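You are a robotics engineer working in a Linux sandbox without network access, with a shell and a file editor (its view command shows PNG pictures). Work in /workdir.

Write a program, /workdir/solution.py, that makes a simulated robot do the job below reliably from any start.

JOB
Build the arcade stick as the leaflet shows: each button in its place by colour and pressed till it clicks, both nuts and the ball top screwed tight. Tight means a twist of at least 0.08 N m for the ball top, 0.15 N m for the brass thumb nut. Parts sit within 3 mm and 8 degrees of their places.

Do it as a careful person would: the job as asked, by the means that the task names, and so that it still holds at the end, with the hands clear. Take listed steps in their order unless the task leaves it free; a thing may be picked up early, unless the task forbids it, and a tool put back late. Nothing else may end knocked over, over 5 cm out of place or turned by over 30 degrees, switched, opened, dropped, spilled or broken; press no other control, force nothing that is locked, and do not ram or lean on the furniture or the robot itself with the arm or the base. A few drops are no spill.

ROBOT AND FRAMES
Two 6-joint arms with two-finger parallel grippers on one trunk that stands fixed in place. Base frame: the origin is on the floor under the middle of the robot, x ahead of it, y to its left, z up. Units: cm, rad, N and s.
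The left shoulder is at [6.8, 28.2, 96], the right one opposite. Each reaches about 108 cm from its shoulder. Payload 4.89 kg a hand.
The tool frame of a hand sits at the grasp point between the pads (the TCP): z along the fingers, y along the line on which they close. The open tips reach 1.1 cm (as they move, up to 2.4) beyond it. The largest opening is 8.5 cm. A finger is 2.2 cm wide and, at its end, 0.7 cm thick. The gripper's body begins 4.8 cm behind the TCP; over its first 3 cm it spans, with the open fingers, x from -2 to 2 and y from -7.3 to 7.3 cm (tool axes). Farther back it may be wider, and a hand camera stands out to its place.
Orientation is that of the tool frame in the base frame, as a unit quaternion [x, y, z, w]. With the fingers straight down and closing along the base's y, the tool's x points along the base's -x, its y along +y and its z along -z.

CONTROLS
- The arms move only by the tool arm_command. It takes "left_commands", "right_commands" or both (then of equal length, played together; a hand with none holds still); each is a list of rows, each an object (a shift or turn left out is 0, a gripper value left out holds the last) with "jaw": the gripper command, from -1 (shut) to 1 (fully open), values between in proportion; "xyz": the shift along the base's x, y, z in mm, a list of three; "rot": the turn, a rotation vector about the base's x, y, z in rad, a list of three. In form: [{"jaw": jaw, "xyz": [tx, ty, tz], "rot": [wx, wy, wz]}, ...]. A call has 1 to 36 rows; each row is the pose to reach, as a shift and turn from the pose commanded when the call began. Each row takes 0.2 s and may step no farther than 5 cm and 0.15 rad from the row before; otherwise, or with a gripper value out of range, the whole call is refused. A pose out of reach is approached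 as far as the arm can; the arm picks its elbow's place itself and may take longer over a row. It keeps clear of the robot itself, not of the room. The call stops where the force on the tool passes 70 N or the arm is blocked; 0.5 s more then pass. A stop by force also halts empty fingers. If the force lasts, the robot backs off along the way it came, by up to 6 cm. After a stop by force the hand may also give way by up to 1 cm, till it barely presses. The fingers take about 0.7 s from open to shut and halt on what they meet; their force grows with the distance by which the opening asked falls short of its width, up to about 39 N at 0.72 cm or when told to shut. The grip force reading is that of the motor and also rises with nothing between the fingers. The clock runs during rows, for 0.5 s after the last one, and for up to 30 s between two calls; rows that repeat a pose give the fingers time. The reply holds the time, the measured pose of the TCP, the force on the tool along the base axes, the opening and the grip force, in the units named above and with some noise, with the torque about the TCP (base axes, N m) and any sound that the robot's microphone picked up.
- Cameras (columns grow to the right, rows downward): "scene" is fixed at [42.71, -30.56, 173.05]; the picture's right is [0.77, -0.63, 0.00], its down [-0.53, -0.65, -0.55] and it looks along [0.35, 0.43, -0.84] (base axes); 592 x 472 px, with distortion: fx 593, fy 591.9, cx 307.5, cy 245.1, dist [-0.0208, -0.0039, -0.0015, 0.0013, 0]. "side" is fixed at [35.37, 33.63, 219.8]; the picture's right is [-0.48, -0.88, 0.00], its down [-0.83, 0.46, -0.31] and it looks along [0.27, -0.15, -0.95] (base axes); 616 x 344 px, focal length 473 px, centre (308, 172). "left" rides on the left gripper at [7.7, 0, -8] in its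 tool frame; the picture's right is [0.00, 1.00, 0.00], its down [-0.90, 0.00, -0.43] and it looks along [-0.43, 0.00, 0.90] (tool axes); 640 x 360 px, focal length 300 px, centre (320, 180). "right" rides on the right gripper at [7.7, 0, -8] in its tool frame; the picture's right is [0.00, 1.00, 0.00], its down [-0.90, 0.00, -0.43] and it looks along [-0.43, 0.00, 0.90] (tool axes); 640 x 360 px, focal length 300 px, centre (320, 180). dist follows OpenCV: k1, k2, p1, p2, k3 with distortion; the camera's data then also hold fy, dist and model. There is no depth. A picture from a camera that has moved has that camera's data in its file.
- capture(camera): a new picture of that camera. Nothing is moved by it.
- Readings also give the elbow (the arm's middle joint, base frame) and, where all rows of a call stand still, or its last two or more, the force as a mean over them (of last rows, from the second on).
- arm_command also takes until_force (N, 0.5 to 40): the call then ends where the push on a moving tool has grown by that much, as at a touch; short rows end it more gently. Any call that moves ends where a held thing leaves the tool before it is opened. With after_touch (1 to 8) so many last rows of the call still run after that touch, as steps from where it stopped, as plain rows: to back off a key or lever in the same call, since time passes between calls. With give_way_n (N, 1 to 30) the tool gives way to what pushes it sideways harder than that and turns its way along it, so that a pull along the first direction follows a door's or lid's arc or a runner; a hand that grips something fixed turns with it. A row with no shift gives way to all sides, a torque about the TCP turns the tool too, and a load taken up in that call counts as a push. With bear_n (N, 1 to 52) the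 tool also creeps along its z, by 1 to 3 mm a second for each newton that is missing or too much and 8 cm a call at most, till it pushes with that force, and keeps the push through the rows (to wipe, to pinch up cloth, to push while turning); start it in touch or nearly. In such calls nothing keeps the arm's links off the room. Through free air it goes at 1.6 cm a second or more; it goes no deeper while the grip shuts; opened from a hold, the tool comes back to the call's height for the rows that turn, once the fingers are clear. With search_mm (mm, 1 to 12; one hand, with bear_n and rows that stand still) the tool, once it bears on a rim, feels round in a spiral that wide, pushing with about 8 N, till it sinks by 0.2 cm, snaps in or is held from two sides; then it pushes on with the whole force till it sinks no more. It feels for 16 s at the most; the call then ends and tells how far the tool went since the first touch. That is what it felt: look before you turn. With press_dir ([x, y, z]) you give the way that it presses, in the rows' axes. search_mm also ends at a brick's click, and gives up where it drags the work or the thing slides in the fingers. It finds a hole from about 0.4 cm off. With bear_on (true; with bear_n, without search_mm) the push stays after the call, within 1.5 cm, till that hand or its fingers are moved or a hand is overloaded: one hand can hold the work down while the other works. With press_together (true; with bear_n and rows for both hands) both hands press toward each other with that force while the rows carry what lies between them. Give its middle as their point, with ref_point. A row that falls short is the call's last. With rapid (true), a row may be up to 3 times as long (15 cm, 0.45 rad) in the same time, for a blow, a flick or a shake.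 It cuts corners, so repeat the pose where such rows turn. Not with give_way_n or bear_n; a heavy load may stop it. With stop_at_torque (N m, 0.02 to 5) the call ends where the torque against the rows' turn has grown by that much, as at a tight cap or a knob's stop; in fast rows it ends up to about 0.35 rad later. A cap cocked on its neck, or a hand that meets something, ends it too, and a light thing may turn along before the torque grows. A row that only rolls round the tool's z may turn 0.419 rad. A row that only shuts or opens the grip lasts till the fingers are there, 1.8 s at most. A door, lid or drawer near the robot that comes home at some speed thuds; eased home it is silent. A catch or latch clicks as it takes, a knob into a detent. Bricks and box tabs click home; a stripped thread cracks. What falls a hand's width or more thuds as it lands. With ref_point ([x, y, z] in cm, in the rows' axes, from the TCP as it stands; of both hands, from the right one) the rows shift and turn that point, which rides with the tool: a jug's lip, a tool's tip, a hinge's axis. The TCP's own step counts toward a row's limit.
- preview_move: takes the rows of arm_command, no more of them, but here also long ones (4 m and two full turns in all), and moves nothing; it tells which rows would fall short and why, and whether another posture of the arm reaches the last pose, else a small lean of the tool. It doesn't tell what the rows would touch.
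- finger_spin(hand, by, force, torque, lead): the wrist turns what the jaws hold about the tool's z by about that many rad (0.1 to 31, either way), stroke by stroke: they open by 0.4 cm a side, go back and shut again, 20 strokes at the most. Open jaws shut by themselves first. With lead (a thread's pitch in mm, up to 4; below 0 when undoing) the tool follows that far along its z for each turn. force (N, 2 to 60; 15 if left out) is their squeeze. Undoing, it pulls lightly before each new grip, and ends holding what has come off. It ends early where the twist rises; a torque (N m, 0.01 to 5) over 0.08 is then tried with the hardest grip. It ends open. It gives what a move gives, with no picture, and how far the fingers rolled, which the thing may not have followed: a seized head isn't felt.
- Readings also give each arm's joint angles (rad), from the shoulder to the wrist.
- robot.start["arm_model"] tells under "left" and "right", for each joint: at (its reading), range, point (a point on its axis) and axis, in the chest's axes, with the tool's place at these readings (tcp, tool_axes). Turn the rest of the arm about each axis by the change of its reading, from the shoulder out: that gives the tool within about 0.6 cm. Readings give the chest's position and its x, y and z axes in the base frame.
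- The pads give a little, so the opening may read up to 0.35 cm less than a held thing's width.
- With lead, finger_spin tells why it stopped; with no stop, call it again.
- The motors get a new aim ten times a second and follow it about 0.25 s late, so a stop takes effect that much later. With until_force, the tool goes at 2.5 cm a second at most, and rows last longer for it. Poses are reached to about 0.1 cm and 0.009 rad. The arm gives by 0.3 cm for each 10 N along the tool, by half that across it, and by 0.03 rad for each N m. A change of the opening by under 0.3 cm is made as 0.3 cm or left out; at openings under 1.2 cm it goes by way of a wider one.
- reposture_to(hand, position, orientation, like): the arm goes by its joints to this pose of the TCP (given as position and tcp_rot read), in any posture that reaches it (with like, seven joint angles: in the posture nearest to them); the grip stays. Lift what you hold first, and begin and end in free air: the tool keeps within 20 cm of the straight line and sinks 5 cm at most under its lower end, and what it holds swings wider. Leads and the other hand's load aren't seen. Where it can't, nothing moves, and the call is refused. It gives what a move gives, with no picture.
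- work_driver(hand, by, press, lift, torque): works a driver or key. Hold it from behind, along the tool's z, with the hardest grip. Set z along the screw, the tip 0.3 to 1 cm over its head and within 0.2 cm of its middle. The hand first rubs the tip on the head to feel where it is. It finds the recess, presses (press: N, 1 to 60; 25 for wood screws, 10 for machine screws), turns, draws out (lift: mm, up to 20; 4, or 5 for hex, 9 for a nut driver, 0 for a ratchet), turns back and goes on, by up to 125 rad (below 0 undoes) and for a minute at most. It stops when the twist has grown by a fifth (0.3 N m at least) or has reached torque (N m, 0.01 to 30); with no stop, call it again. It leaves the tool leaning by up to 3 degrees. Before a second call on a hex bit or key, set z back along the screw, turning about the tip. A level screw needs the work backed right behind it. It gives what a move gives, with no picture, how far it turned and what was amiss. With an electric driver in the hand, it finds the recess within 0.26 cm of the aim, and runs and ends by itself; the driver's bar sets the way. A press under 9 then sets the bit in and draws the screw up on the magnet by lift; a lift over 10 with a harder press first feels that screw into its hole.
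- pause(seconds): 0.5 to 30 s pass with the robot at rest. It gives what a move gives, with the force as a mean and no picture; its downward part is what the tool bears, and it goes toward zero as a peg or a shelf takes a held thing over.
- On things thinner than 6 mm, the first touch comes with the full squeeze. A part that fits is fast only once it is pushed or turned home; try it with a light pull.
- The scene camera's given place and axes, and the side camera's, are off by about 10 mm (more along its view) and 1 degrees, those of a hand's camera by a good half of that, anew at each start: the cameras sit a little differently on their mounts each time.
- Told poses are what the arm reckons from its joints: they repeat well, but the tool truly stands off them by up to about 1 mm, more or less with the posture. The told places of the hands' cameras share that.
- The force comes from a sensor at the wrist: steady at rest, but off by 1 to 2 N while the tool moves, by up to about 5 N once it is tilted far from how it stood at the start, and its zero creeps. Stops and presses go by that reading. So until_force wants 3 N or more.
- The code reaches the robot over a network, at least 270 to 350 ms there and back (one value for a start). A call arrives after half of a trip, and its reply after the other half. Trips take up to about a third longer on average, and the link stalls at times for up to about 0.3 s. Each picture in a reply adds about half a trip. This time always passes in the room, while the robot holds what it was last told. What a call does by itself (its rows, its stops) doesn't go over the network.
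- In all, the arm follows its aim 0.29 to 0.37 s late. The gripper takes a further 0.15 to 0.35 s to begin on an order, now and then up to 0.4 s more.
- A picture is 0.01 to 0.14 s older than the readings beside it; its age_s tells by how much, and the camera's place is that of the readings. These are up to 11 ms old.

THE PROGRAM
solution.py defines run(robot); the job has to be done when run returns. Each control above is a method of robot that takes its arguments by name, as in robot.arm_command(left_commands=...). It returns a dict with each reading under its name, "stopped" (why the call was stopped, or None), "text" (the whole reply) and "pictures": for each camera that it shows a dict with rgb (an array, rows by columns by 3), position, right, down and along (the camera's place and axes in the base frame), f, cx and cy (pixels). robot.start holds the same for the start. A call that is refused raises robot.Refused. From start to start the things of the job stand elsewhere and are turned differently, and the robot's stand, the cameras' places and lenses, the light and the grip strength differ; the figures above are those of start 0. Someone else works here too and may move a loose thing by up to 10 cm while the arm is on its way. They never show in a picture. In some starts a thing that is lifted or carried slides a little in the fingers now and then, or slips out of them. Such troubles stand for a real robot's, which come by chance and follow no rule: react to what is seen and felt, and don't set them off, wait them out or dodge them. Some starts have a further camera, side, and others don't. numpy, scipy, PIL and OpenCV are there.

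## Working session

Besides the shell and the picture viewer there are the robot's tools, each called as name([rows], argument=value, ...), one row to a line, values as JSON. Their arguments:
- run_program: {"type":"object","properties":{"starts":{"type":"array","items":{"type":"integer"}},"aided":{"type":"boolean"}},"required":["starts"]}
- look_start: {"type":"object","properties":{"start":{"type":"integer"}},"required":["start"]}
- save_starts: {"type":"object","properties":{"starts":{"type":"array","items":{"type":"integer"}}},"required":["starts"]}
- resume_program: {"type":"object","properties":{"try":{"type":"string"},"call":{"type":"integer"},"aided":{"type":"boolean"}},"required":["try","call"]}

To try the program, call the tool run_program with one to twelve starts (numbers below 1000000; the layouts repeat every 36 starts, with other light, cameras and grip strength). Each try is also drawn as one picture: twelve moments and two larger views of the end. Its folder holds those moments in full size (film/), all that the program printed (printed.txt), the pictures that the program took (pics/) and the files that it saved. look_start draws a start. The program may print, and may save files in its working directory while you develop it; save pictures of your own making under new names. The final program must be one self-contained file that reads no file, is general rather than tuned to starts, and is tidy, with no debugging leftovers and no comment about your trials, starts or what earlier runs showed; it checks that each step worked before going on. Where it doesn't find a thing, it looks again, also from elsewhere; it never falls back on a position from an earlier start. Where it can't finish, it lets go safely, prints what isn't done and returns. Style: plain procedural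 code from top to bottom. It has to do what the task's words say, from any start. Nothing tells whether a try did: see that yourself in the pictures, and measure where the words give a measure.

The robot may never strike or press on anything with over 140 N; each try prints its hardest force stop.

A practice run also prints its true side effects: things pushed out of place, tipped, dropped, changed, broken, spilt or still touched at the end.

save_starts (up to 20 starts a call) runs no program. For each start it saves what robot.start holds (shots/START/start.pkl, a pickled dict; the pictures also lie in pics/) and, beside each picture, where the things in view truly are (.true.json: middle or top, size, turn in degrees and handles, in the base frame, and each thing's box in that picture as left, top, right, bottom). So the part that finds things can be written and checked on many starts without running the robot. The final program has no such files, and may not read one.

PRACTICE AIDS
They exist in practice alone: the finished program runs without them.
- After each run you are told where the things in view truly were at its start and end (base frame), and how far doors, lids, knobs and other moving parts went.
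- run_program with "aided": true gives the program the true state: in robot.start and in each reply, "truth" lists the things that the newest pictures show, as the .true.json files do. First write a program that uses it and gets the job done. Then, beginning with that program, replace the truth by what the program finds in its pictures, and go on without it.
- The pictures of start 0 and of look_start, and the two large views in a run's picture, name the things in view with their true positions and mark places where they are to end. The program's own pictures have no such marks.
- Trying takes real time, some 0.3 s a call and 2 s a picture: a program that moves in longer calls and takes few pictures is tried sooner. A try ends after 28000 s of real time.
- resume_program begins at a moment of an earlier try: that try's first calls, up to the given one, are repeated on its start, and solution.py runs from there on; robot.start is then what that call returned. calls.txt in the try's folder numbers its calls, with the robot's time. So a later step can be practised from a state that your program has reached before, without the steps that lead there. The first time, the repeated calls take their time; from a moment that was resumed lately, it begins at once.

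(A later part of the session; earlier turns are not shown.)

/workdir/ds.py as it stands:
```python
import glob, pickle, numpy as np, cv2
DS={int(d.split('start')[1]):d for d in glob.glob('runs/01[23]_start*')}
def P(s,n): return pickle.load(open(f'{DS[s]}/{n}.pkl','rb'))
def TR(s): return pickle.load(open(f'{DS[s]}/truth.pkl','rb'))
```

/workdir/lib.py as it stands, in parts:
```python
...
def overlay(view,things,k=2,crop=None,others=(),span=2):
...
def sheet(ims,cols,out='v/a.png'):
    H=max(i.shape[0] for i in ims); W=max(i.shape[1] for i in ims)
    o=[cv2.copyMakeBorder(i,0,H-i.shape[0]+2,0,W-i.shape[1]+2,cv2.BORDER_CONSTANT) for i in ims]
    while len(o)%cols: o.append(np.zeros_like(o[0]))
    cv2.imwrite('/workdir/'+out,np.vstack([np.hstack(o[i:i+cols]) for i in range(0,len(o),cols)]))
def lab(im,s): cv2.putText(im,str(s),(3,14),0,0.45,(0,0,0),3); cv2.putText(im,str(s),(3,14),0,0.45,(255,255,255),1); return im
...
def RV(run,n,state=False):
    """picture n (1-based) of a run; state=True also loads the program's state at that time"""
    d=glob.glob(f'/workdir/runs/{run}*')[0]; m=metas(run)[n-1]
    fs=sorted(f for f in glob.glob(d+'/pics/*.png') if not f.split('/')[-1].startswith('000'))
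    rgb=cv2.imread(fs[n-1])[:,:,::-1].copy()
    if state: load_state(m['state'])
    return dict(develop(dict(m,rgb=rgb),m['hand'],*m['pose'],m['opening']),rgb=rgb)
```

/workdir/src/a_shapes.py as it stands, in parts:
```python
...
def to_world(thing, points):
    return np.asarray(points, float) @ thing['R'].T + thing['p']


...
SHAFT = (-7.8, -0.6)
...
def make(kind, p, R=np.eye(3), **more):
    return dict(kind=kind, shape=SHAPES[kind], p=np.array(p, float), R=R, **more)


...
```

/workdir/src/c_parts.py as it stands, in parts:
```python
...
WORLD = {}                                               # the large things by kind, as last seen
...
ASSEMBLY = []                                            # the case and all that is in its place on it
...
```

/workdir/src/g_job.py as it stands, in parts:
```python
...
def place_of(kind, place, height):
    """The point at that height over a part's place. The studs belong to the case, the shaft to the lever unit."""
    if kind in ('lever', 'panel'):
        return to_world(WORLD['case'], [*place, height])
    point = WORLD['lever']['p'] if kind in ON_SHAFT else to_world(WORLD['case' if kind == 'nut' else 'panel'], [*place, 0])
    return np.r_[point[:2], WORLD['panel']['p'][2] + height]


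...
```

```bash
cd /workdir && cat src/a_shapes.py src/b_vision.py dbg.py lib.py
```

```text
import numpy as np
import cv2
from scipy.spatial.transform import Rotation

UP = np.array([0.0, 0.0, 1.0])
BOX, ROD, BALL = 0, 2, 3      # kinds of solid, by how many of their axes are round


# ---------------------------------------------------------------- small geometry

def unit(v):
    v = np.asarray(v, float)
    return v / np.maximum(np.linalg.norm(v, axis=-1, keepdims=True), 1e-9)


def turn(rotvec):
    return Rotation.from_rotvec(rotvec).as_matrix()


def spin(angle):
    return turn([0.0, 0.0, angle])


def heading(angle):
    return np.array([np.cos(angle), np.sin(angle), 0.0])


def bearing(v):
    return np.arctan2(v[1], v[0])


def wrap(angle):
    return (angle + np.pi) % (2 * np.pi) - np.pi


def swing(a, b):
    """The shortest turn that takes direction a to direction b."""
    axis = np.cross(a, b)
    if np.linalg.norm(axis) < 1e-8:
        axis = np.cross(a, [0.6, 0.8, 0.0])
    return turn(unit(axis) * np.arccos(np.clip(np.dot(a, b), -1, 1)))


def tilt(thing):
    return np.degrees(np.arccos(np.clip(thing['R'][2, 2], -1, 1)))


def to_world(thing, points):
    return np.asarray(points, float) @ thing['R'].T + thing['p']


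# ---------------------------------------------------------------- shapes of the parts

def box(x0, x1, y0, y1, z0, z1):
    return BOX, np.array([x0 + x1, y0 + y1, z0 + z1]) / 2, np.abs([x1 - x0, y1 - y0, z1 - z0]) / 2


def rod(radius, z0, z1, x=0.0, y=0.0):
    return ROD, np.array([x, y, (z0 + z1) / 2]), np.array([radius, radius, (z1 - z0) / 2])


def edge(points, face_a, face_b, weight):
    """Rows of: a point on an edge, the normals of its two faces, its weight when both faces show."""
    n = len(points)
    return np.hstack([points, np.broadcast_to(face_a, (n, 3)), np.broadcast_to(face_b, (n, 3)),
                      np.full((n, 1), weight)])


def ring(radius, z, facing=1, outward=1, x=0.0, y=0.0, weight=0.5, step=0.25):
    n = max(10, int(2 * np.pi * radius / step))
    out = np.array([heading(2 * np.pi * i / n) for i in range(n)])
    return edge(out * radius + [x, y, z], facing * UP, outward * out, weight)


def frame(x, y, half_x, half_y, z, facing=1, outward=1, weight=0.5, step=0.4):
    rows = []
    for out, depth, length in (([1, 0, 0], half_x, half_y), ([0, 1, 0], half_y, half_x)):
        for side in (np.array(out), -np.array(out)):
            along = np.linspace(0.25 - length, length - 0.25, max(3, int(2 * length / step)))
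            points = side * depth + np.outer(along, np.cross(UP, side)) + [x, y, z]
            rows.append(edge(points, facing * UP, outward * side, weight))
    return np.vstack(rows)


def posts(half_x, half_y, z0, z1):
    heights = np.arange(z0 + 0.2, z1 - 0.1, 0.4)
    return np.vstack([edge(np.outer(heights, UP) + [a * half_x, b * half_y, 0], [a, 0, 0], [0, b, 0], 0.0)
                      for a in (-1, 1) for b in (-1, 1)])


def shape(solid, edges, top, **more):
    size = max(np.linalg.norm(np.abs(centre) + half) for _, centre, half in solid)
    return dict(solid=solid, edges=np.vstack(edges), top=top, size=size, **more)


def turned(sections, more_edges=(), **more):
    """The shape of a part made of coaxial sections (radius, from, to), listed from its foot."""
    edges = list(more_edges)
    for i, (radius, z0, z1) in enumerate(sections):
        if i == 0 or sections[i - 1][0] < radius:
            edges.append(ring(radius, z0, -1))
        if i == len(sections) - 1 or sections[i + 1][0] < radius:
            edges.append(ring(radius, z1))
    return shape([rod(*s) for s in sections], edges, sections[-1][2], **more)


STUDS = [(-13.1, -7.0), (13.1, 7.0)]
SHAFT = (-7.8, -0.6)
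SMALL_HOLES = [(2.7, 5.5), (6.5, 5.5)]
UPPER_ROW = [(-1.1, -0.2), (2.7, 1.3), (6.5, 1.3), (10.3, 0.7)]
LOWER_ROW = [(-1.1, -4.2), (2.7, -2.7), (6.5, -2.7), (10.3, -3.3)]
HOLES = [(h, r) for holes, r in ((STUDS, 0.3), ([SHAFT] + SMALL_HOLES, 1.2), (UPPER_ROW + LOWER_ROW, 1.5))
         for h in holes]

# The origin of the panel is on its top face, that of the case is level with its rim.
SHAPES = {
    'panel': shape(
        [box(-14, 14, -9, 9, -0.4, 0)],
        [frame(0, 0, 14, 9, 0, weight=0), frame(0, 0, 14, 9, -0.4, -1)]
        + [ring(r, 0, 1, -1, x, y, weight=0) for (x, y), r in HOLES], 0.0),
    'case': shape(
        [box(-13.95, 13.95, s * 7.25, s * 8.95, -5.2, -0.12) for s in (-1, 1)]
        + [box(s * 12.25, s * 13.95, -8.95, 8.95, -5.2, -0.12) for s in (-1, 1)]
        + [box(-10.7, -4.9, s * 2.56 - 0.6, s * 2.92 - 0.6, -4.48, -3.3) for s in (-1, 1)]
        + [box(s * 2.56 - 7.8, s * 2.92 - 7.8, -3.5, 2.3, -4.48, -3.3) for s in (-1, 1)]
        + [box(-13.9, 13.9, -8.9, 8.9, -5.2, -4.48)] + [rod(0.25, 0, 1.4, x, y) for x, y in STUDS],
        [frame(0, 0, 13.96, 8.96, -0.12, weight=0.2), frame(0, 0, 12.25, 7.24, -0.12, 1, -1, weight=0.2),
         frame(0, 0, 14, 9, -5.15, -1), posts(13.96, 8.96, -5.2, -0.1), frame(0, 0, 12.21, 7.2, -4.47, 1, -1),
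         frame(*SHAFT, 2.93, 2.93, -3.28, weight=0, step=0.2), frame(*SHAFT, 2.92, 2.92, -4.47, step=0.2),
         frame(*SHAFT, 2.56, 2.56, -3.3, 1, -1, weight=0, step=0.2), frame(4, 4.52, 3.55, 1.9, -4.33, weight=0)], 0.0,
        hull=[box(-13.9, 13.9, -8.9, 8.9, -5.2, -0.12)]),
    'lever': shape(
        [box(-2.5, 2.5, -2.5, 2.5, -3.2, 0), rod(0.325, 0, 4.3), rod(0.275, 4.3, 5.3)],
        [frame(0, 0, 2.5, 2.5, 0, step=0.2), frame(0, 0, 2.46, 2.46, -3.2, -1), posts(2.48, 2.48, -3.2, 0),
         ring(0.25, 5.3, weight=0)], 0.0),
    'strip': shape([box(-13.4, 13.4, -2.1, 2.1, -1, 0)], [frame(0, 0, 13.4, 2.1, 0, weight=0.2), frame(0, 0, 13.4, 2.1, -1, -1)], 0.0),
    'button': turned([(1.27, -1.5, -1.28), (1.46, -1.28, 0.7), (1.65, 0.7, 1.07), (1.25, 1.07, 1.45)]),
    'small button': turned([(0.97, -1.5, -1.28), (1.16, -1.28, 0.7), (1.35, 0.7, 1.07), (0.95, 1.07, 1.45)]),
    'nut': turned([(0.62, -1.1, -0.05), (1.18, -0.05, 1.1)], [ring(0.27, -1.1, -1, -1)]),
    'sleeve': turned([(0.6, -2.1, 2.1)], [ring(0.4, 2.1, 1, -1), ring(0.4, -2.1, -1, -1)]),
    'washer': turned([(1.9, -0.1, 0.1)], [ring(0.7, 0.1, 1, -1), ring(0.7, -0.1, -1, -1)]),
    'ball': shape([(BALL, np.zeros(3), np.full(3, 1.75)), rod(0.9, -1.76, -1.4)],
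                  [ring(0.32, -1.76, -1, -1, weight=1, step=0.1), ring(0.9, -1.76, -1, weight=0.3)], 1.75),
    'peg': turned([(0.35, -2.0, 0)]),
    'spot': turned([(1.8, -1.5, 1.8)]),
}
ROUND = ('button', 'small button', 'nut', 'sleeve', 'washer', 'ball')


def make(kind, p, R=np.eye(3), **more):
    return dict(kind=kind, shape=SHAPES[kind], p=np.array(p, float), R=R, **more)


def gap(thing, points):
    """Signed distance from each point to the thing."""
    local = (points - thing['p']) @ thing['R']
    nearest = np.full(local.shape[:-1], np.inf)
    for k, centre, half in thing['shape']['solid']:
        d = local - centre
        over = np.abs(d[..., k:]) - half[k:]
        if k:
            over = np.concatenate([np.linalg.norm(d[..., :k], axis=-1, keepdims=True) - half[0], over], axis=-1)
        nearest = np.minimum(nearest, np.linalg.norm(np.maximum(over, 0), axis=-1) + np.minimum(over.max(-1), 0))
    return nearest


def hides(thing, points, eye, shrink=0.02):
    """Whether the thing lies between each point and the eye."""
    start = (points - thing['p']) @ thing['R']
    way = (eye - points) @ thing['R'] + 1e-9
    hidden = np.zeros(len(points), bool)
    for k, centre, half in thing['shape']['solid']:
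        d, half = start - centre, half - shrink
        t0, t1 = (-half[k:] - d[:, k:]) / way[:, k:], (half[k:] - d[:, k:]) / way[:, k:]
        enter, leave = np.minimum(t0, t1).max(1, initial=0.0), np.maximum(t0, t1).min(1, initial=1.0)
        if k:
            a, b = (way[:, :k] ** 2).sum(1), (way[:, :k] * d[:, :k]).sum(1)
            root = np.sqrt(np.maximum(b * b - a * ((d[:, :k] ** 2).sum(1) - half[0] ** 2), 0))
            enter, leave = np.maximum(enter, (-b - root) / a), np.minimum(leave, (root - b) / a)
        hidden |= enter < leave
    return hidden


def contour(thing, eye):
    """The thing's edges as seen from the eye: points and outward directions in its own frame, and weights."""
    local_eye = (eye - thing['p']) @ thing['R']
    edges = thing['shape']['edges']
    points, face_a, face_b = edges[:, :3], edges[:, 3:6], edges[:, 6:9]
    sight = unit(local_eye - points)
    a, b = (face_a * sight).sum(1), (face_b * sight).sum(1)
    weight = np.where(a * b < 0, 1.0, np.where(a > 0, edges[:, 9], 0.0))
    out = unit(np.cross(np.cross(face_a, face_b), sight))
    out *= np.sign((out * (face_a + face_b)).sum(1))[:, None]
    rows = [np.c_[points, out, weight]]
    for k, centre, half in thing['shape']['solid']:
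        to_eye = (local_eye - centre) * ([1, 1, 0] if k == ROD else 1)
        sine = half[0] / max(np.linalg.norm(to_eye), 1e-6)
        if k == BOX or sine > 0.9:
            continue
        if k == ROD:
            n = max(1, int(2 * half[2] / 0.25))
            across = np.outer(np.repeat([-1, 1], n), np.cross(UP, unit(to_eye)))
            along = np.outer(np.tile((2 * np.arange(n) + 1) / n - 1, 2), UP * half[2])
        else:
            across = np.array([heading(i * np.pi / 24) for i in range(48)]) @ swing(UP, unit(to_eye)).T
            along = 0.0
        out = across * np.sqrt(1 - sine ** 2) + unit(to_eye) * sine
        rows.append(np.c_[centre + out * half[0] + along, out, np.ones(len(out))])
    rows = np.vstack(rows)
    rows = rows[rows[:, 6] > 0]
    return rows[:, :3], rows[:, 3:6], rows[:, 6]


def tip_reach(opening):
    return 2.4 - 0.025 * (opening - 1.3) ** 2


def hand_solid(opening):
    """The gripper, its camera and the wrist, in the tool frame."""
    inner, tip = opening / 2, tip_reach(opening)
    solid = [box(-2, 2, -3.8, 3.8, -10, -4.8), rod(4.0, -24, -10), box(-5.4, -3, -1.7, 1.7, -12, -8),
             box(6.6, 10, -1.4, 1.4, -11.2, -8.1)]
    for s in (-1, 1):
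        solid += [box(-1.1, 1.1, s * inner, s * (inner + 0.7), tip - 0.7, tip),
                  box(-1.1, 1.1, s * inner, s * (inner + 1.25), tip - 3.9, tip - 0.7),
                  box(-1.9, 1.9, s * inner, s * (inner + 3.2), tip - 5.6, tip - 3.9),
                  box(-2, 2, s * min(inner, 1.5), s * max(inner + 3.2, 6.5), -9.3, tip - 5.6)]
    return solid


# ---------------------------------------------------------------- pictures

MOUNT = {'left': np.zeros(6), 'right': np.zeros(6)}     # shift and turn of each hand camera on its mount


def develop(picture, hand, tool_p, tool_R, opening):
    """A picture with what is needed to measure in it."""
    axes = np.array([picture['right'], picture['down'], picture['along']], float).T
    light = (picture['rgb'].astype(np.float32) / 255) ** 2.2
    return dict(hand=hand, at=np.array(picture['position'], float), axes=Rotation.from_matrix(axes).as_matrix(),
                f=picture['f'], centre=np.array([picture['cx'], picture['cy']]) - 0.5, light=light,
                tool_p=tool_p, tool_R=tool_R, opening=opening)


def camera(view):
    mount = MOUNT[view['hand']]
    return view['at'] + view['axes'] @ mount[:3], view['axes'] @ turn(mount[3:])


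def project(view, points):
    eye, axes = camera(view)
    local = (points - eye) @ axes
    return local[..., :2] / np.maximum(local[..., 2:], 0.5) * view['f'] + view['centre']


def sample(image, pixels):
    pixels = np.asarray(pixels, np.float32)
    flat = pixels.reshape(-1, pixels.shape[-2], 2) if pixels.ndim > 2 else pixels[None]
    values = cv2.remap(image, flat, None, cv2.INTER_LINEAR, borderMode=cv2.BORDER_CONSTANT)
    return values.reshape(pixels.shape[:-1] + image.shape[2:])


def unblocked(view):
    """A mask of the picture without its border and the hand's own fingers."""
    key = tuple(MOUNT[view['hand']].round(2))
    if view.get('mask_for') != key:
        mask = np.zeros(view['light'].shape[:2], np.uint8)
        mask[3:-3, 3:-3] = 1
        margin = 0.08 if MOUNT[view['hand']].any() else 0.8
        signs = np.array([[a, b, c] for a in (-1, 1) for b in (-1, 1) for c in (-1, 1)])
        for _, centre, half in hand_solid(view['opening'])[4:]:
            corners = project(view, (centre + signs * (half + margin)) @ view['tool_R'].T + view['tool_p'])
            cv2.fillConvexPoly(mask, cv2.convexHull(corners.round().astype(np.int32)), 0)
        view['mask'], view['mask_for'] = mask.astype(np.float32), key
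    return view['mask']


def tone(light):
    """Brightness and two colour differences, about as the eye weighs them."""
    r, g, b = np.moveaxis(np.log(light + 0.02), -1, 0)
    return np.stack([0.2 * (r + g + b), r - g, (r + g) / 2 - b], axis=-1)


# ---------------------------------------------------------------- fitting a shape to the edges in pictures

def find_edges(thing, view, span, others=()):
    """For each visible point of the thing's contour, the nearest clear edge within span pixels."""
    eye = camera(view)[0]
    local, out, weight = contour(thing, eye)
    if len(local) < 3:
        return None
    points = to_world(thing, local)
    pixels = project(view, points)
    seen = sample(unblocked(view), pixels) > 0.99
    for other in (thing, *others):
        seen[seen] = ~hides(other, points[seen], eye)
    if seen.sum() < 3:
        return None
    local, out, weight, points, pixels = local[seen], out[seen], weight[seen], points[seen], pixels[seen]
    tangent = np.cross(out @ thing['R'].T, unit(eye - points))
    along = unit(project(view, points + 0.01 * tangent) - pixels)
    normal = along[:, ::-1] * [1, -1]
    steps = np.arange(-span - 1.5, span + 1.51, 0.5)
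    line = pixels[:, None] + normal[:, None] * steps[:, None]
    light = sum(sample(view['light'], line + along[:, None] * side) for side in (-1.2, 0, 1.2)) / 3
    contrast = np.linalg.norm(tone(light[:, 3:]) - tone(light[:, :-3]), axis=2)
    middles = (steps[3:] + steps[:-3]) / 2
    crest = (contrast >= np.roll(contrast, 1, 1)) & (contrast >= np.roll(contrast, -1, 1))
    crest[:, [0, -1]] = False
    merit = crest * contrast ** 0.7 * np.exp(-(middles / (0.8 * span)) ** 2)
    rows, best = np.arange(len(pixels)), merit.argmax(1)

    # A blurred edge lies where the light itself, not its logarithm, changes fastest.
    change = light[:, 3:] - light[:, :-3]
    way = unit(change[rows, best] / (light[rows, best] + light[rows, best + 3] + 0.1) ** 2)
    slope = np.maximum((change * way[:, None]).sum(2), 0) * (np.abs(middles - middles[best, None]) < 1.6)
    slope = np.maximum(slope - 0.6 * slope.max(1, keepdims=True), 0)
    offset = (slope * middles).sum(1) / (slope.sum(1) + 1e-9)
    strength = contrast[rows, best] * (merit[rows, best] > 0)
    return dict(view=view, local=local, normal=normal, pixel=pixels + normal * offset[:, None], offset=offset,
                weight=weight, trust=strength ** 2 / (strength ** 2 + 0.15 ** 2))


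def solve(thing, prior, matches, spread, tolerance, rounds=2, with_mount=False):
    """Moves the thing, and on request the camera's mount, so that its contour meets the edges found."""
    stiffness = 1 / np.r_[spread, [1.0] * 3 + [0.02] * 3 if with_mount else [1e-6] * 6] ** 2
    mount = MOUNT[matches[0]['view']['hand']]
    for _ in range(rounds):
        strayed = np.r_[thing['p'] - prior['p'], Rotation.from_matrix(thing['R'] @ prior['R'].T).as_rotvec(),
                        mount * with_mount]
        normal_matrix, pull = np.diag(stiffness), -stiffness * strayed
        for m in matches:
            view = m['view']
            eye, axes = camera(view)
            points = to_world(thing, m['local'])
            seen = (points - eye) @ axes
            miss = ((m['pixel'] - project(view, points)) * m['normal']).sum(1)
            rate = np.c_[m['normal'], -(m['normal'] * seen[:, :2]).sum(1) / seen[:, 2]] * view['f'] / seen[:, 2:]
            moved = rate @ axes.T
            jacobian = np.c_[moved, np.cross(points - thing['p'], moved), -rate, -np.cross(seen, rate)]
            weight = m['weight'] * m['trust'] / (1 + (miss / tolerance) ** 2) ** 2 / (2 * tolerance) ** 2
            normal_matrix += jacobian.T @ (jacobian * weight[:, None])
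            pull += jacobian.T @ (miss * weight)
        step = np.linalg.solve(normal_matrix, pull)
        thing['p'], thing['R'] = thing['p'] + step[:3], turn(step[3:6]) @ thing['R']
        mount += step[6:] * with_mount


def fit(thing, views, spread, spans=(6, 4, 3, 2, 2), others=(), with_mount=False):
    """A copy of the thing, fitted to the views; its 'support' is the share of its contour that shows."""
    fitted = dict(thing, support=0.0)
    for span in spans:
        matches = [m for m in (find_edges(fitted, view, span, others) for view in views) if m]
        if not matches:
            return fitted
        solve(fitted, thing, matches, spread, 0.5 * span, with_mount=with_mount)
    weight, trust, offset = (np.concatenate([m[key] for m in matches]) for key in ('weight', 'trust', 'offset'))
    fitted['support'] = (weight * trust * np.exp(-offset ** 2 / 1.5)).sum() / (weight.sum() + 3)
    return fitted


# ---------------------------------------------------------------- finding the large things by their outline

def level_grid(centre, half_x, half_y, cell):
    x, y = np.meshgrid(np.arange(-half_x, half_x + cell, cell), np.arange(-half_y, half_y + cell, cell), indexing='ij')
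    return np.stack([x, y, 0 * x], axis=-1) + centre


def scan(kind, views, centre, half_x, half_y, yaws, cell=0.25, count=1):
    """The places around the centre where the outline of the kind's top face best matches the views."""
    border = SHAPES[kind]['size']
    grid = level_grid(centre, half_x + border, half_y + border, cell)
    field, cover = np.zeros(grid.shape[:2], complex), np.full(grid.shape[:2], 0.3)
    for view in views:
        pixels = project(view, grid)
        seen = cv2.erode(sample(unblocked(view), pixels), np.ones((5, 5))) > 0.99
        flat = cv2.GaussianBlur(tone(sample(cv2.blur(view['light'], (2, 2), anchor=(0, 0)), pixels - 0.5)), (0, 0), 0.8)
        doubled = ((np.gradient(flat, axis=0) + 1j * np.gradient(flat, axis=1)) ** 2).sum(2)
        field += seen * doubled / (np.abs(doubled) + 0.01)
        cover += seen
    field /= cover
    field = [cv2.GaussianBlur(part.astype(np.float32), (0, 0), 0.8) for part in (field.real, field.imag)]
    edges = SHAPES[kind]['edges']
    edges = edges[np.abs(edges[:, 2]) < 0.2]
    reach = int(border / cell) + 1
    best, best_yaw = np.full(grid.shape[:2], -1.0), np.zeros(grid.shape[:2])
    for yaw in yaws:
        cells = ((edges[:, :3] @ spin(yaw).T)[:, :2] / cell).round().astype(int) + reach
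        angles = 2 * (np.arctan2(edges[:, 7], edges[:, 6]) + yaw)
        score = 0
        for part, wave in zip(field, (np.cos, np.sin)):
            template = np.zeros((2 * reach + 1, 2 * reach + 1), np.float32)
            np.add.at(template, tuple(cells.T), wave(angles) / len(edges))
            score = score + cv2.filter2D(part, -1, template, borderType=cv2.BORDER_CONSTANT)
        best_yaw[score > best] = yaw
        best = np.maximum(best, score)
    best[(np.abs(grid - centre)[..., :2] > [half_x, half_y]).any(2)] = -1
    found = []
    for _ in range(count):
        at = np.unravel_index(best.argmax(), best.shape)
        found.append(make(kind, grid[at], spin(best_yaw[at]), score=best[at]))
        best[np.linalg.norm(grid - grid[at], axis=2) < 1.2] = -1
    return found

import pickle, time, base64, zlib
np.set_printoptions(precision=2, suppress=True, linewidth=250, legacy='1.25')
DBG = dict(calls=0, pics=0, t0=time.time(), last=None)
def yaw_of(t): return round(float(np.degrees(bearing(t['R'][:, 0]))), 2)
def _s(x):
    if isinstance(x, (float, np.floating)): return f'{x:.2f}'
    if isinstance(x, (tuple, list)): return '(' + ' '.join(map(_s, x)) + ')'
    return str(x)
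def log(*a):
    if 'robot' in STATE:
        with open('log.txt', 'a') as f: f.write(' '.join(map(_s, a)) + '\n')
def logcall(hand, poses, opening, options):
    DBG['calls'] += 1
    r = STATE['reply']; p, R = pose(hand)
    extra = [l for l in r['text'].split('\n') if l and not l.startswith(('left_', 'right_', 'chest', 'time', 'left joints', 'right joints'))]
    with open('moves.txt', 'a') as f:
        f.write(' '.join(map(_s, [DBG['calls'], r['time'], hand, len(poses), opening, options, p, 'miss', p - poses[-1][0], np.degrees(Rotation.from_matrix(R @ poses[-1][1].T).as_rotvec()), 'F', r[hand + '_ft_force'], 'w', r[hand + '_gripper_width'], r['stopped'], extra])) + '\n')
    if extra and not options: log('  !', DBG['calls'], extra)
    elif any('heard' in l and 'snap' not in l for l in extra): log('  !', DBG['calls'], extra)
def logpic(hand, picture):
    DBG['calls'] += 1; DBG['pics'] += 1
    meta = dict({k: v for k, v in picture.items() if k != 'rgb'}, hand=hand, pose=pose(hand), opening=opening_of(hand), call=DBG['calls'], n=DBG['pics'], state=_state())
    with open('views.pkl', 'ab') as f: pickle.dump(meta, f)
    log('  [pic %d call %d]' % (DBG['pics'], DBG['calls']))
def _state():
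    def lean(t): return t
    class P(pickle.Pickler):
        def persistent_id(self, o):
            for k, v in SHAPES.items():
                if o is v: return k
    import io
    b = io.BytesIO(); P(b).dump(dict(WORLD=WORLD, SPOTS=SPOTS, ASSEMBLY=ASSEMBLY, MOUNT=MOUNT, AIM=AIM, HELD=HELD, STATE={k: v for k, v in STATE.items() if k not in ('robot', 'reply')}))
    return b.getvalue()
def load_state(b):
    import io
    class U(pickle.Unpickler):
        def persistent_load(self, k): return SHAPES[k]
    s = U(io.BytesIO(b)).load()
    for k in ('WORLD', 'MOUNT', 'AIM', 'HELD'): globals()[k].clear(); globals()[k].update(s[k])
    SPOTS[:] = s['SPOTS']; ASSEMBLY[:] = s['ASSEMBLY']; STATE.update(s['STATE'])
def mark_step(name, left, failures):
    left = len(steps()) - [w[0] for w in steps()].index(name)
    log('==', name, 'left', left, 'try', failures, 'call', DBG['calls'], 't', STATE['reply']['time'], 'real', round(time.time() - DBG['t0']))
    if not failures: pickle.dump(dict(state=_state(), calls=DBG['calls'], left=left), open('step%02d.pkl' % left, 'wb'))
def begin_debug(robot, waiting):
    n = len(waiting)
    if RESUME:
        r = pickle.loads(base64.b64decode(RESUME)); load_state(r['state']); DBG['calls'] = r['calls']; waiting = waiting[n - r['left']:]
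    return [w for w in waiting if not any(k in w[0] for k in SKIP)][:STEPS]
import glob, pickle, time
for _f in sorted(glob.glob('/workdir/src/*.py')): exec(compile(open(_f).read(),_f,'exec'))
from ds import DS,P,TR
np.set_printoptions(precision=3,suppress=True,linewidth=200)
def V(p,hand):
    r=p['reading']; return dict(develop(p,hand,np.array(r[hand+'_position']),Rotation.from_quat(r[hand+'_tcp_rot']).as_matrix(),r[hand+'_gripper_width']),rgb=p['rgb'])
def DV(s,n): return V(P(s,n),'right' if n[0] in 'RB' else 'left')
def truthof(s,name): return [t for t in TR(s) if t['name']==name]
def overlay(view,things,k=2,crop=None,others=(),span=2):
    im=(np.clip(view['light'],0,1)**(1/2.2)*255).astype(np.uint8)[:,:,::-1].copy()
    im=cv2.resize(im,None,fx=k,fy=k,interpolation=cv2.INTER_CUBIC)
    for t in things:
        m=find_edges(t,view,span,others)
        if not m: continue
        px=project(view,to_world(t,m['local']))
        for a,o,tr in zip(px,m['offset'],m['trust']):
            c=(0,255,0) if abs(o)<0.6 and tr>.5 else (0,255,255) if abs(o)<1.2 and tr>.3 else (0,0,255)
            cv2.circle(im,tuple(((a+.5)*k-.5).round().astype(int)),1 if k>3 else 0,c if k<=3 else (255,0,0) if c==(0,255,0) else c,-1)
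    if crop is not None:
        c=(project(view,crop[0])*k).astype(int); w=int(crop[1]*k)
        im=cv2.copyMakeBorder(im,2*w,2*w,2*w,2*w,cv2.BORDER_CONSTANT); c=np.clip(c,-w,[im.shape[1]-3*w,im.shape[0]-3*w])+2*w
        im=im[c[1]-w:c[1]+w,c[0]-w:c[0]+w]
    return im[::-1,::-1].copy()
def sheet(ims,cols,out='v/a.png'):
    H=max(i.shape[0] for i in ims); W=max(i.shape[1] for i in ims)
    o=[cv2.copyMakeBorder(i,0,H-i.shape[0]+2,0,W-i.shape[1]+2,cv2.BORDER_CONSTANT) for i in ims]
    while len(o)%cols: o.append(np.zeros_like(o[0]))
    cv2.imwrite('/workdir/'+out,np.vstack([np.hstack(o[i:i+cols]) for i in range(0,len(o),cols)]))
def lab(im,s): cv2.putText(im,str(s),(3,14),0,0.45,(0,0,0),3); cv2.putText(im,str(s),(3,14),0,0.45,(255,255,255),1); return im
def yawof(t): return np.degrees(bearing(t['R'][:,0]))
def edgecheck(items,groups,span=3):
    """items: [(thing,[views])]; groups: name->edge rows. prints displacement along the two face normals"""
    for name,rows in groups.items():
        sides={}
        for r in rows: sides.setdefault(tuple(r[3:9].round(2)) if not name.startswith('r') else 0,[]).append(r)
        for key,rr in sides.items():
            rr=np.array(rr); A=[];b=[];W=[]
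            for t,views in items:
                sh=dict(t['shape'],edges=rr); tt=dict(t,shape=sh)
                for v in views:
                    m=find_edges(tt,v,span)
                    if not m: continue
                    d=np.linalg.norm(m['local'][:,None]-rr[None,:,:3],axis=2); ok=d.min(1)<1e-6; j=d.argmin(1)
                    Pw=to_world(t,m['local']); p0=project(v,Pw)
                    a=np.stack([((project(v,Pw+0.01*rr[j,k:k+3]@t['R'].T)-p0)*m['normal']).sum(1)*100 for k in(3,6)],1)
                    A.append(a[ok]);b.append(m['offset'][ok]);W.append(m['trust'][ok])
            if not A or sum(map(len,A))<5: continue
            A,b,W=np.vstack(A),np.concatenate(b),np.concatenate(W); x=np.zeros(2)
            for tol in(3,2,1,.7,.5):
                w=W/(1+((b-A@x)/tol)**2)**2; H=A.T@(A*w[:,None])+np.eye(2)*300; x=np.linalg.solve(H,A.T@(b*w))
            print(name,key if key==0 else np.array(key[3:]),'n',len(b),'along face a,b',x,'sd',np.sqrt(np.diag(np.linalg.inv(H))),'mad',np.median(abs(b-A@x)).round(2),'trust',W.mean().round(2))
def section(v,t,w=2.4,k=150,step=.5):
    """picture rectified onto the plane through the thing's axis that faces the camera"""
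    a=t['R'][:,2]; d=camera(v)[0]-t['p']; e=unit(np.cross(a,d))
    g=(np.arange(int(2*w*k))+.5)/k-w; X,Y=np.meshgrid(g,-g)
    im=cv2.remap(v['rgb'][:,:,::-1],project(v,t['p']+X[...,None]*e+Y[...,None]*a).astype(np.float32),None,cv2.INTER_CUBIC).copy(); ov=im.copy()
    for x in np.arange(-4,4.1,step):
        c=int((x+w)*k); cv2.line(ov,(c,0),(c,9999),(0,0,255)); cv2.line(ov,(0,c),(9999,c),(0,0,255))
    return cv2.addWeighted(im,.7,ov,.3,0)
def usecal(s):
    cal=pickle.load(open('/workdir/cal.pkl','rb')); MOUNT['left'][:]=cal[s]['left']; MOUNT['right'][:]=cal[s].get('right',0); return cal[s]
def useworld(s):
    cal=usecal(s); WORLD.clear()
    for k in('case','panel','lever','strip'): WORLD[k]=make(k,*cal[k])
    WORLD['mat']=dict(p=WORLD['strip']['p']*[1,1,0]+[10,1.5,0],R=np.eye(3),half=np.array([18.5,45.5]))
exec(open('/workdir/dbg.py').read())
def log(*a): print(' '.join(map(_s,a)))
def metas(run):
    out=[]
    with open(glob.glob(f'/workdir/runs/{run}*')[0]+'/views.pkl','rb') as f:
        while True:
            try: out.append(pickle.load(f))
            except EOFError: return out
def RV(run,n,state=False):
    """picture n (1-based) of a run; state=True also loads the program's state at that time"""
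    d=glob.glob(f'/workdir/runs/{run}*')[0]; m=metas(run)[n-1]
    fs=sorted(f for f in glob.glob(d+'/pics/*.png') if not f.split('/')[-1].startswith('000'))
    rgb=cv2.imread(fs[n-1])[:,:,::-1].copy()
    if state: load_state(m['state'])
    return dict(develop(dict(m,rgb=rgb),m['hand'],*m['pose'],m['opening']),rgb=rgb)
```

```bash
cd /workdir && ls runs | tail -12; ls runs/018_start39 | head -40; for s in 39; do grep -n -E "^==|TROUBLE" runs/018_start$s/log.txt | cut -c1-150; done
```

```text
014_start0
015_start0
016_start36
016_start58
017_start36
017_start58
018_start37
018_start39
018_start44
018_start45
018_start61
018_start69
calls.txt
film
film.png
log.txt
moves.txt
pics
printed.txt
solution.py
step01.pkl
step02.pkl
step03.pkl
step04.pkl
step05.pkl
step06.pkl
step07.pkl
step08.pkl
step09.pkl
step10.pkl
step11.pkl
step12.pkl
step13.pkl
step16.pkl
step17.pkl
step18.pkl
step19.pkl
views.pkl
1:== finding the case, the panel and the lever unit left 19 try 0 call 0 t 0.00 real 0
30:== the lever unit left 18 try 0 call 27 t 61.00 real 87
56:== the panel left 17 try 0 call 55 t 143.30 real 245
76:== finding the small parts left 16 try 0 call 78 t 198.30 real 333
100:== the white small button at (2.7, 5.5) left 13 try 0 call 107 t 271.60 real 422
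116:== the white small button at (6.5, 5.5) left 12 try 0 call 129 t 327.80 real 524
132:== the teal button at (-1.1, -0.2) left 11 try 0 call 148 t 368.40 real 606
147:== the orange button at (2.7, 1.3) left 10 try 0 call 169 t 417.50 real 696
163:== the yellow button at (6.5, 1.3) left 9 try 0 call 190 t 471.00 real 799
185:== the purple button at (10.3, 0.7) left 8 try 0 call 216 t 539.10 real 908
201:== the purple button at (-1.1, -4.2) left 7 try 0 call 237 t 588.80 real 994
217:== the yellow button at (2.7, -2.7) left 6 try 0 call 257 t 638.00 real 1075
233:== the teal button at (6.5, -2.7) left 5 try 0 call 277 t 688.80 real 1159
249:== the orange button at (10.3, -3.3) left 4 try 0 call 297 t 733.50 real 1248
278:== the black sleeve at (-7.8, -0.6) left 3 try 0 call 334 t 824.10 real 1377
302:== the grey washer at (-7.8, -0.6) left 2 try 0 call 360 t 875.70 real 1488
329:TROUBLE the washer is not seen down in its place
330:== the grey washer at (-7.8, -0.6) left 2 try 1 call 388 t 949.00 real 1678
337:== the red ball at (-7.8, -0.6) left 1 try 0 call 396 t 966.20 real 1696
373:TROUBLE the ball is not seen down in its place
374:== the red ball at (-7.8, -0.6) left 1 try 1 call 447 t 1174.20 real 2207
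382:TROUBLE the ball is not where it was
383:== the red ball at (-7.8, -0.6) left 1 try 2 call 455 t 1188.70 real 2219
398:TROUBLE the ball is not seen down in its place
399:== the red ball at (-7.8, -0.6) left 1 try 3 call 474 t 1228.90 real 2259
414:TROUBLE the ball is not seen down in its place
415:== the red ball at (-7.8, -0.6) left 1 try 4 call 493 t 1268.50 real 2305
430:TROUBLE the ball is not seen down in its place
```

```bash
cd /workdir && sed -n 278,430p runs/018_start39/log.txt | grep -v -E "^spots" | cut -c1-170
```

```text
== the black sleeve at (-7.8, -0.6) left 3 try 0 call 334 t 824.10 real 1377
  [pic 91 call 336]
  [pic 92 call 338]
  identify black [73.7 23.5 77.6] ((sleeve 0 1.14) (sleeve 91 0.57) (sleeve 90 0.57))
inspected black [73.7 23.5 77.6] (sleeve [73.62 23.56 77.67] 0 1.14 0.03)
take left sleeve lean [0.12 0.   0.  ] cost 0.02 roll -6.04
  [pic 93 call 340]
  hover [-0.    0.02  0.  ] 0.78 0.66
  width 1.17 landing [ 0.03 -0.04  0.05]
  [pic 94 call 345]
  in hand [-0.01 -0.01 -0.01] [-0.06 -0.03 -0.  ] 0.80
  base [ 0.03 -0.02  0.  ] 0.01 0.84
  aim miss [-0.03 -0.04  0.03] [-0.2   0.15  0.18]
  short 4.97 [-0.02 -0.05  4.97] (0.00 0.50 0.40)
  searched 4.05 [ 0.   -0.09  4.05]
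  [pic 95 call 351]
  in hand [0. 0. 0.] [-0.03 -0.26 -0.  ] 0.79
  base [ 0.01  0.02 -0.  ] 0.02 0.85
  aim miss [ 0.01  0.01 -0.02] [-0.31  0.16  0.18]
  short 4.05 [ 0.06 -0.    4.05] (0.70 0.80 1.30)
  searched -0.34 [ 0.11 -0.04 -0.34]
  [pic 96 call 358]
  [pic 97 call 360]
  seen [ 0.04 -0.01  0.1 ] 0.46 0.56
== the grey washer at (-7.8, -0.6) left 2 try 0 call 360 t 875.70 real 1488
  [pic 98 call 362]
  [pic 99 call 364]
  identify red [69.2   2.75 78.3 ] ((ball 0 1.32))
  hole contrast 0.00 [-0.09  0.74 -0.67]
  identify grey [68.95  8.5  78.  ] ((washer 0 1.03))
inspected grey [68.95  8.5  78.  ] (washer [68.91  8.45 77.9 ] 0 1.03 1.20)
take left washer lean [0.11 0.   0.  ] cost 0.34 roll -27.17
  [pic 100 call 366]
  hover [ 0.01  0.01 -0.  ] 0.61 0.81
  width 3.81 landing [-0.01  0.03 -0.07]
  [pic 101 call 371]
  in hand [ 0.03 -0.02  0.01] [ 0.03 -0.16  0.  ] 0.68
  base [-0.   -0.02 -0.  ] -0.02 0.87
  aim miss [ 0.06  0.07 -0.02] [-0.04  0.01 -0.06]
  short 2.02 [0.09 0.03 2.02] (0.70 0.50 0.50)
  searched 1.96 [ 0.09 -0.04  1.96]
  [pic 102 call 377]
  in hand [ 0.03 -0.01 -0.01] [ 0.02 -1.37  0.  ] 0.68
  base [-0.01  0.01 -0.  ] 0.01 0.88
  aim miss [ 0.    0.03 -0.04] [ 0.19 -0.02 -0.51]
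  short 1.99 [ 0.01 -0.    1.99] (0.10 0.10 1.30)
  searched -0.25 [ 0.19 -0.15 -0.25]
  [pic 103 call 384]
  [pic 104 call 386]
  seen [-0.01 -0.05  0.4 ] 0.35 0.74
False
TROUBLE the washer is not seen down in its place
== the grey washer at (-7.8, -0.6) left 2 try 1 call 388 t 949.00 real 1678
  [pic 105 call 390]
  [pic 106 call 392]
  seen [ 0.02 -0.07  0.12] 0.35 0.78
  [pic 107 call 394]
  [pic 108 call 396]
  seen [ 0.07 -0.08  0.15] 0.47 0.77
== the red ball at (-7.8, -0.6) left 1 try 0 call 396 t 966.20 real 1696
  [pic 109 call 398]
  [pic 110 call 400]
  [pic 111 call 402]
  identify red [69.16  2.95 78.3 ] ((ball 0 1.28))
  hole contrast 0.02 [ 0.97 -0.26 -0.03]
inspected red [68.91  2.95 78.28] (ball [68.94  2.98 78.28] 0 1.28 0.08)
take left ball lean [0. 0. 0.] cost 0.10 roll 6.38
  [pic 112 call 404]
  hover [ 0.  0. -0.] 0.65 0.92
  width 3.41 landing [0.04 0.02 0.07]
  [pic 113 call 409]
  in hand [-0.   -0.01  0.02] [-0.  0. -0.] 0.70
  base [0.01 0.01 0.  ] 0.00 0.89
  aim miss [0.03 0.03 0.06] [ 0.03  0.23 -0.06]
  short 0.29 [0.03 0.01 0.29] (0.40 0.50 0.60)
  searched 0.10 [ 0.58 -0.37  0.1 ]
  screw 6 6
  stroke 1.56 True (-5.90 2.90 8.40) (0.05 0.50 0.08) 3.41 -0.07
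  stroke 4.71 True (-5.30 4.40 3.30) (0.14 0.78 0.08) 3.41 -0.38
  stroke 7.85 True (-3.90 4.00 3.90) (0.23 0.67 0.07) 3.43 -0.38
  stroke 10.99 True (-3.00 4.30 5.30) (0.17 0.77 0.07) 3.43 -0.45
  stroke 14.13 True (-4.60 3.40 3.80) (0.15 0.80 0.09) 3.48 -0.51
  stroke 17.27 True (-3.50 2.40 6.40) (0.00 0.73 0.08) 3.43 -0.51
  stroke 20.41 True (-5.00 3.20 4.70) (0.07 0.88 0.07) 3.41 -0.59
  stroke 23.56 True (-5.20 3.60 4.20) (0.20 0.91 0.08) 3.41 -0.67
  stroke 26.70 True (-4.50 3.90 3.60) (0.23 0.87 0.07) 3.41 -0.74
  stroke 29.84 True (-3.40 4.00 3.00) (0.18 0.66 0.07) 3.43 -0.77
  stroke 32.99 True (-6.10 3.50 4.20) (0.23 0.86 0.08) 3.43 -0.81
  stroke 36.13 True (-3.10 4.60 5.50) (0.12 0.81 0.08) 3.43 -0.80
  stroke 38.17 False (1.10 1.20 -0.50) (-0.19 0.19 -0.12) 3.43 -0.81
  twist 0.04 0.18 0.01
  [pic 114 call 443]
  [pic 115 call 445]
  seen [ 0.01 -0.01  0.35] 0.19 0.76
False
TROUBLE the ball is not seen down in its place
== the red ball at (-7.8, -0.6) left 1 try 1 call 447 t 1174.20 real 2207
  [pic 116 call 449]
  [pic 117 call 451]
  seen [-0.   -0.02  0.4 ] 0.32 0.78
take left ball lean [0. 0. 0.] cost 0.09 roll -3.99
  [pic 118 call 453]
  hover [-0.04 -0.   -0.  ] 0.32 0.81
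False
TROUBLE the ball is not where it was
== the red ball at (-7.8, -0.6) left 1 try 2 call 455 t 1188.70 real 2219
  [pic 119 call 457]
  [pic 120 call 459]
  seen [ 0.02 -0.01  0.48] 0.24 0.76
take left ball lean [0. 0. 0.] cost 0.10 roll -4.00
  [pic 121 call 461]
  hover [ 0.06  0.07 -0.  ] 0.42 0.80
  width 3.48 landing [-0.02 -0.02  0.05]
  screw 6 6
  stroke 0.06 False (0.70 0.40 0.00) (-0.07 0.12 -0.11) 3.48 -0.01
  twist 0.04 0.18 0.00
  [pic 122 call 470]
  [pic 123 call 472]
  seen [-0.   -0.02  0.37] 0.33 0.78
False
TROUBLE the ball is not seen down in its place
== the red ball at (-7.8, -0.6) left 1 try 3 call 474 t 1228.90 real 2259
  [pic 124 call 476]
  [pic 125 call 478]
  seen [ 0.01 -0.01  0.46] 0.27 0.77
take left ball lean [0. 0. 0.] cost 0.09 roll -3.99
  [pic 126 call 480]
  hover [ 0.06  0.08 -0.  ] 0.38 0.81
  width 3.43 landing [ 0.   -0.08  0.04]
  screw 6 6
  stroke 0.07 False (1.20 0.40 0.10) (-0.06 0.18 -0.11) 3.48 -0.02
  twist 0.04 0.17 0.03
  [pic 127 call 489]
  [pic 128 call 491]
  seen [-0.   -0.02  0.38] 0.34 0.78
False
TROUBLE the ball is not seen down in its place
== the red ball at (-7.8, -0.6) left 1 try 4 call 493 t 1268.50 real 2305
  [pic 129 call 495]
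  [pic 130 call 497]
  seen [ 0.01 -0.02  0.46] 0.25 0.77
take left ball lean [0. 0. 0.] cost 0.10 roll -3.99
  [pic 131 call 499]
  hover [ 0.04  0.06 -0.  ] 0.41 0.81
  width 3.43 landing [-0.01 -0.04 -0.04]
  screw 6 6
  stroke 0.04 False (0.90 0.10 -0.20) (-0.01 0.12 -0.12) 3.48 -0.03
  twist 0.04 0.18 0.03
  [pic 132 call 508]
  [pic 133 call 510]
  seen [ 0.   -0.01  0.38] 0.34 0.79
False
TROUBLE the ball is not seen down in its place
```

```bash
cd /workdir && cat > t8.py <<'E'
exec(open('lib.py').read())
ims=[]
for n,kind,h in ((91,None,0),(94,'lever',0),(96,'sleeve',.5),(97,'sleeve',.5),(103,'washer',.1),(104,'washer',.1),(114,'ball',4.6),(115,'ball',4.6)):
    v=RV('018_start39',n,True)
    if kind is None: continue
    t=WORLD['lever'] if kind=='lever' else make(kind,place_of(kind,SHAFT,h))
    ims.append(lab(overlay(v,[t],4,(place_of('sleeve',SHAFT,2.5),55),[x for x in ASSEMBLY if x is not t]),n))
print(WORLD['lever']['p'],WORLD['panel']['p'],to_world(WORLD['panel'],[*SHAFT,0]),to_world(WORLD['case'],[*SHAFT,0]))
sheet(ims,4)
E
python3 t8.py; tail -30 runs/018_start39/printed.txt | cut -c1-200
```

```text
[85.33 12.93 79.53] [86.3   5.09 81.18] [85.52 12.87 81.18] [85.57 12.87 80.81]
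Trouble with the grey washer at (-7.8, -0.6): the washer is not seen down in its place.
Trouble with the red ball at (-7.8, -0.6): the ball is not seen down in its place.
Trouble with the red ball at (-7.8, -0.6): the ball is not where it was.
Trouble with the red ball at (-7.8, -0.6): the ball is not seen down in its place.
Trouble with the red ball at (-7.8, -0.6): the ball is not seen down in its place.
Trouble with the red ball at (-7.8, -0.6): the ball is not seen down in its place.
Not done: the red ball at (-7.8, -0.6)
```

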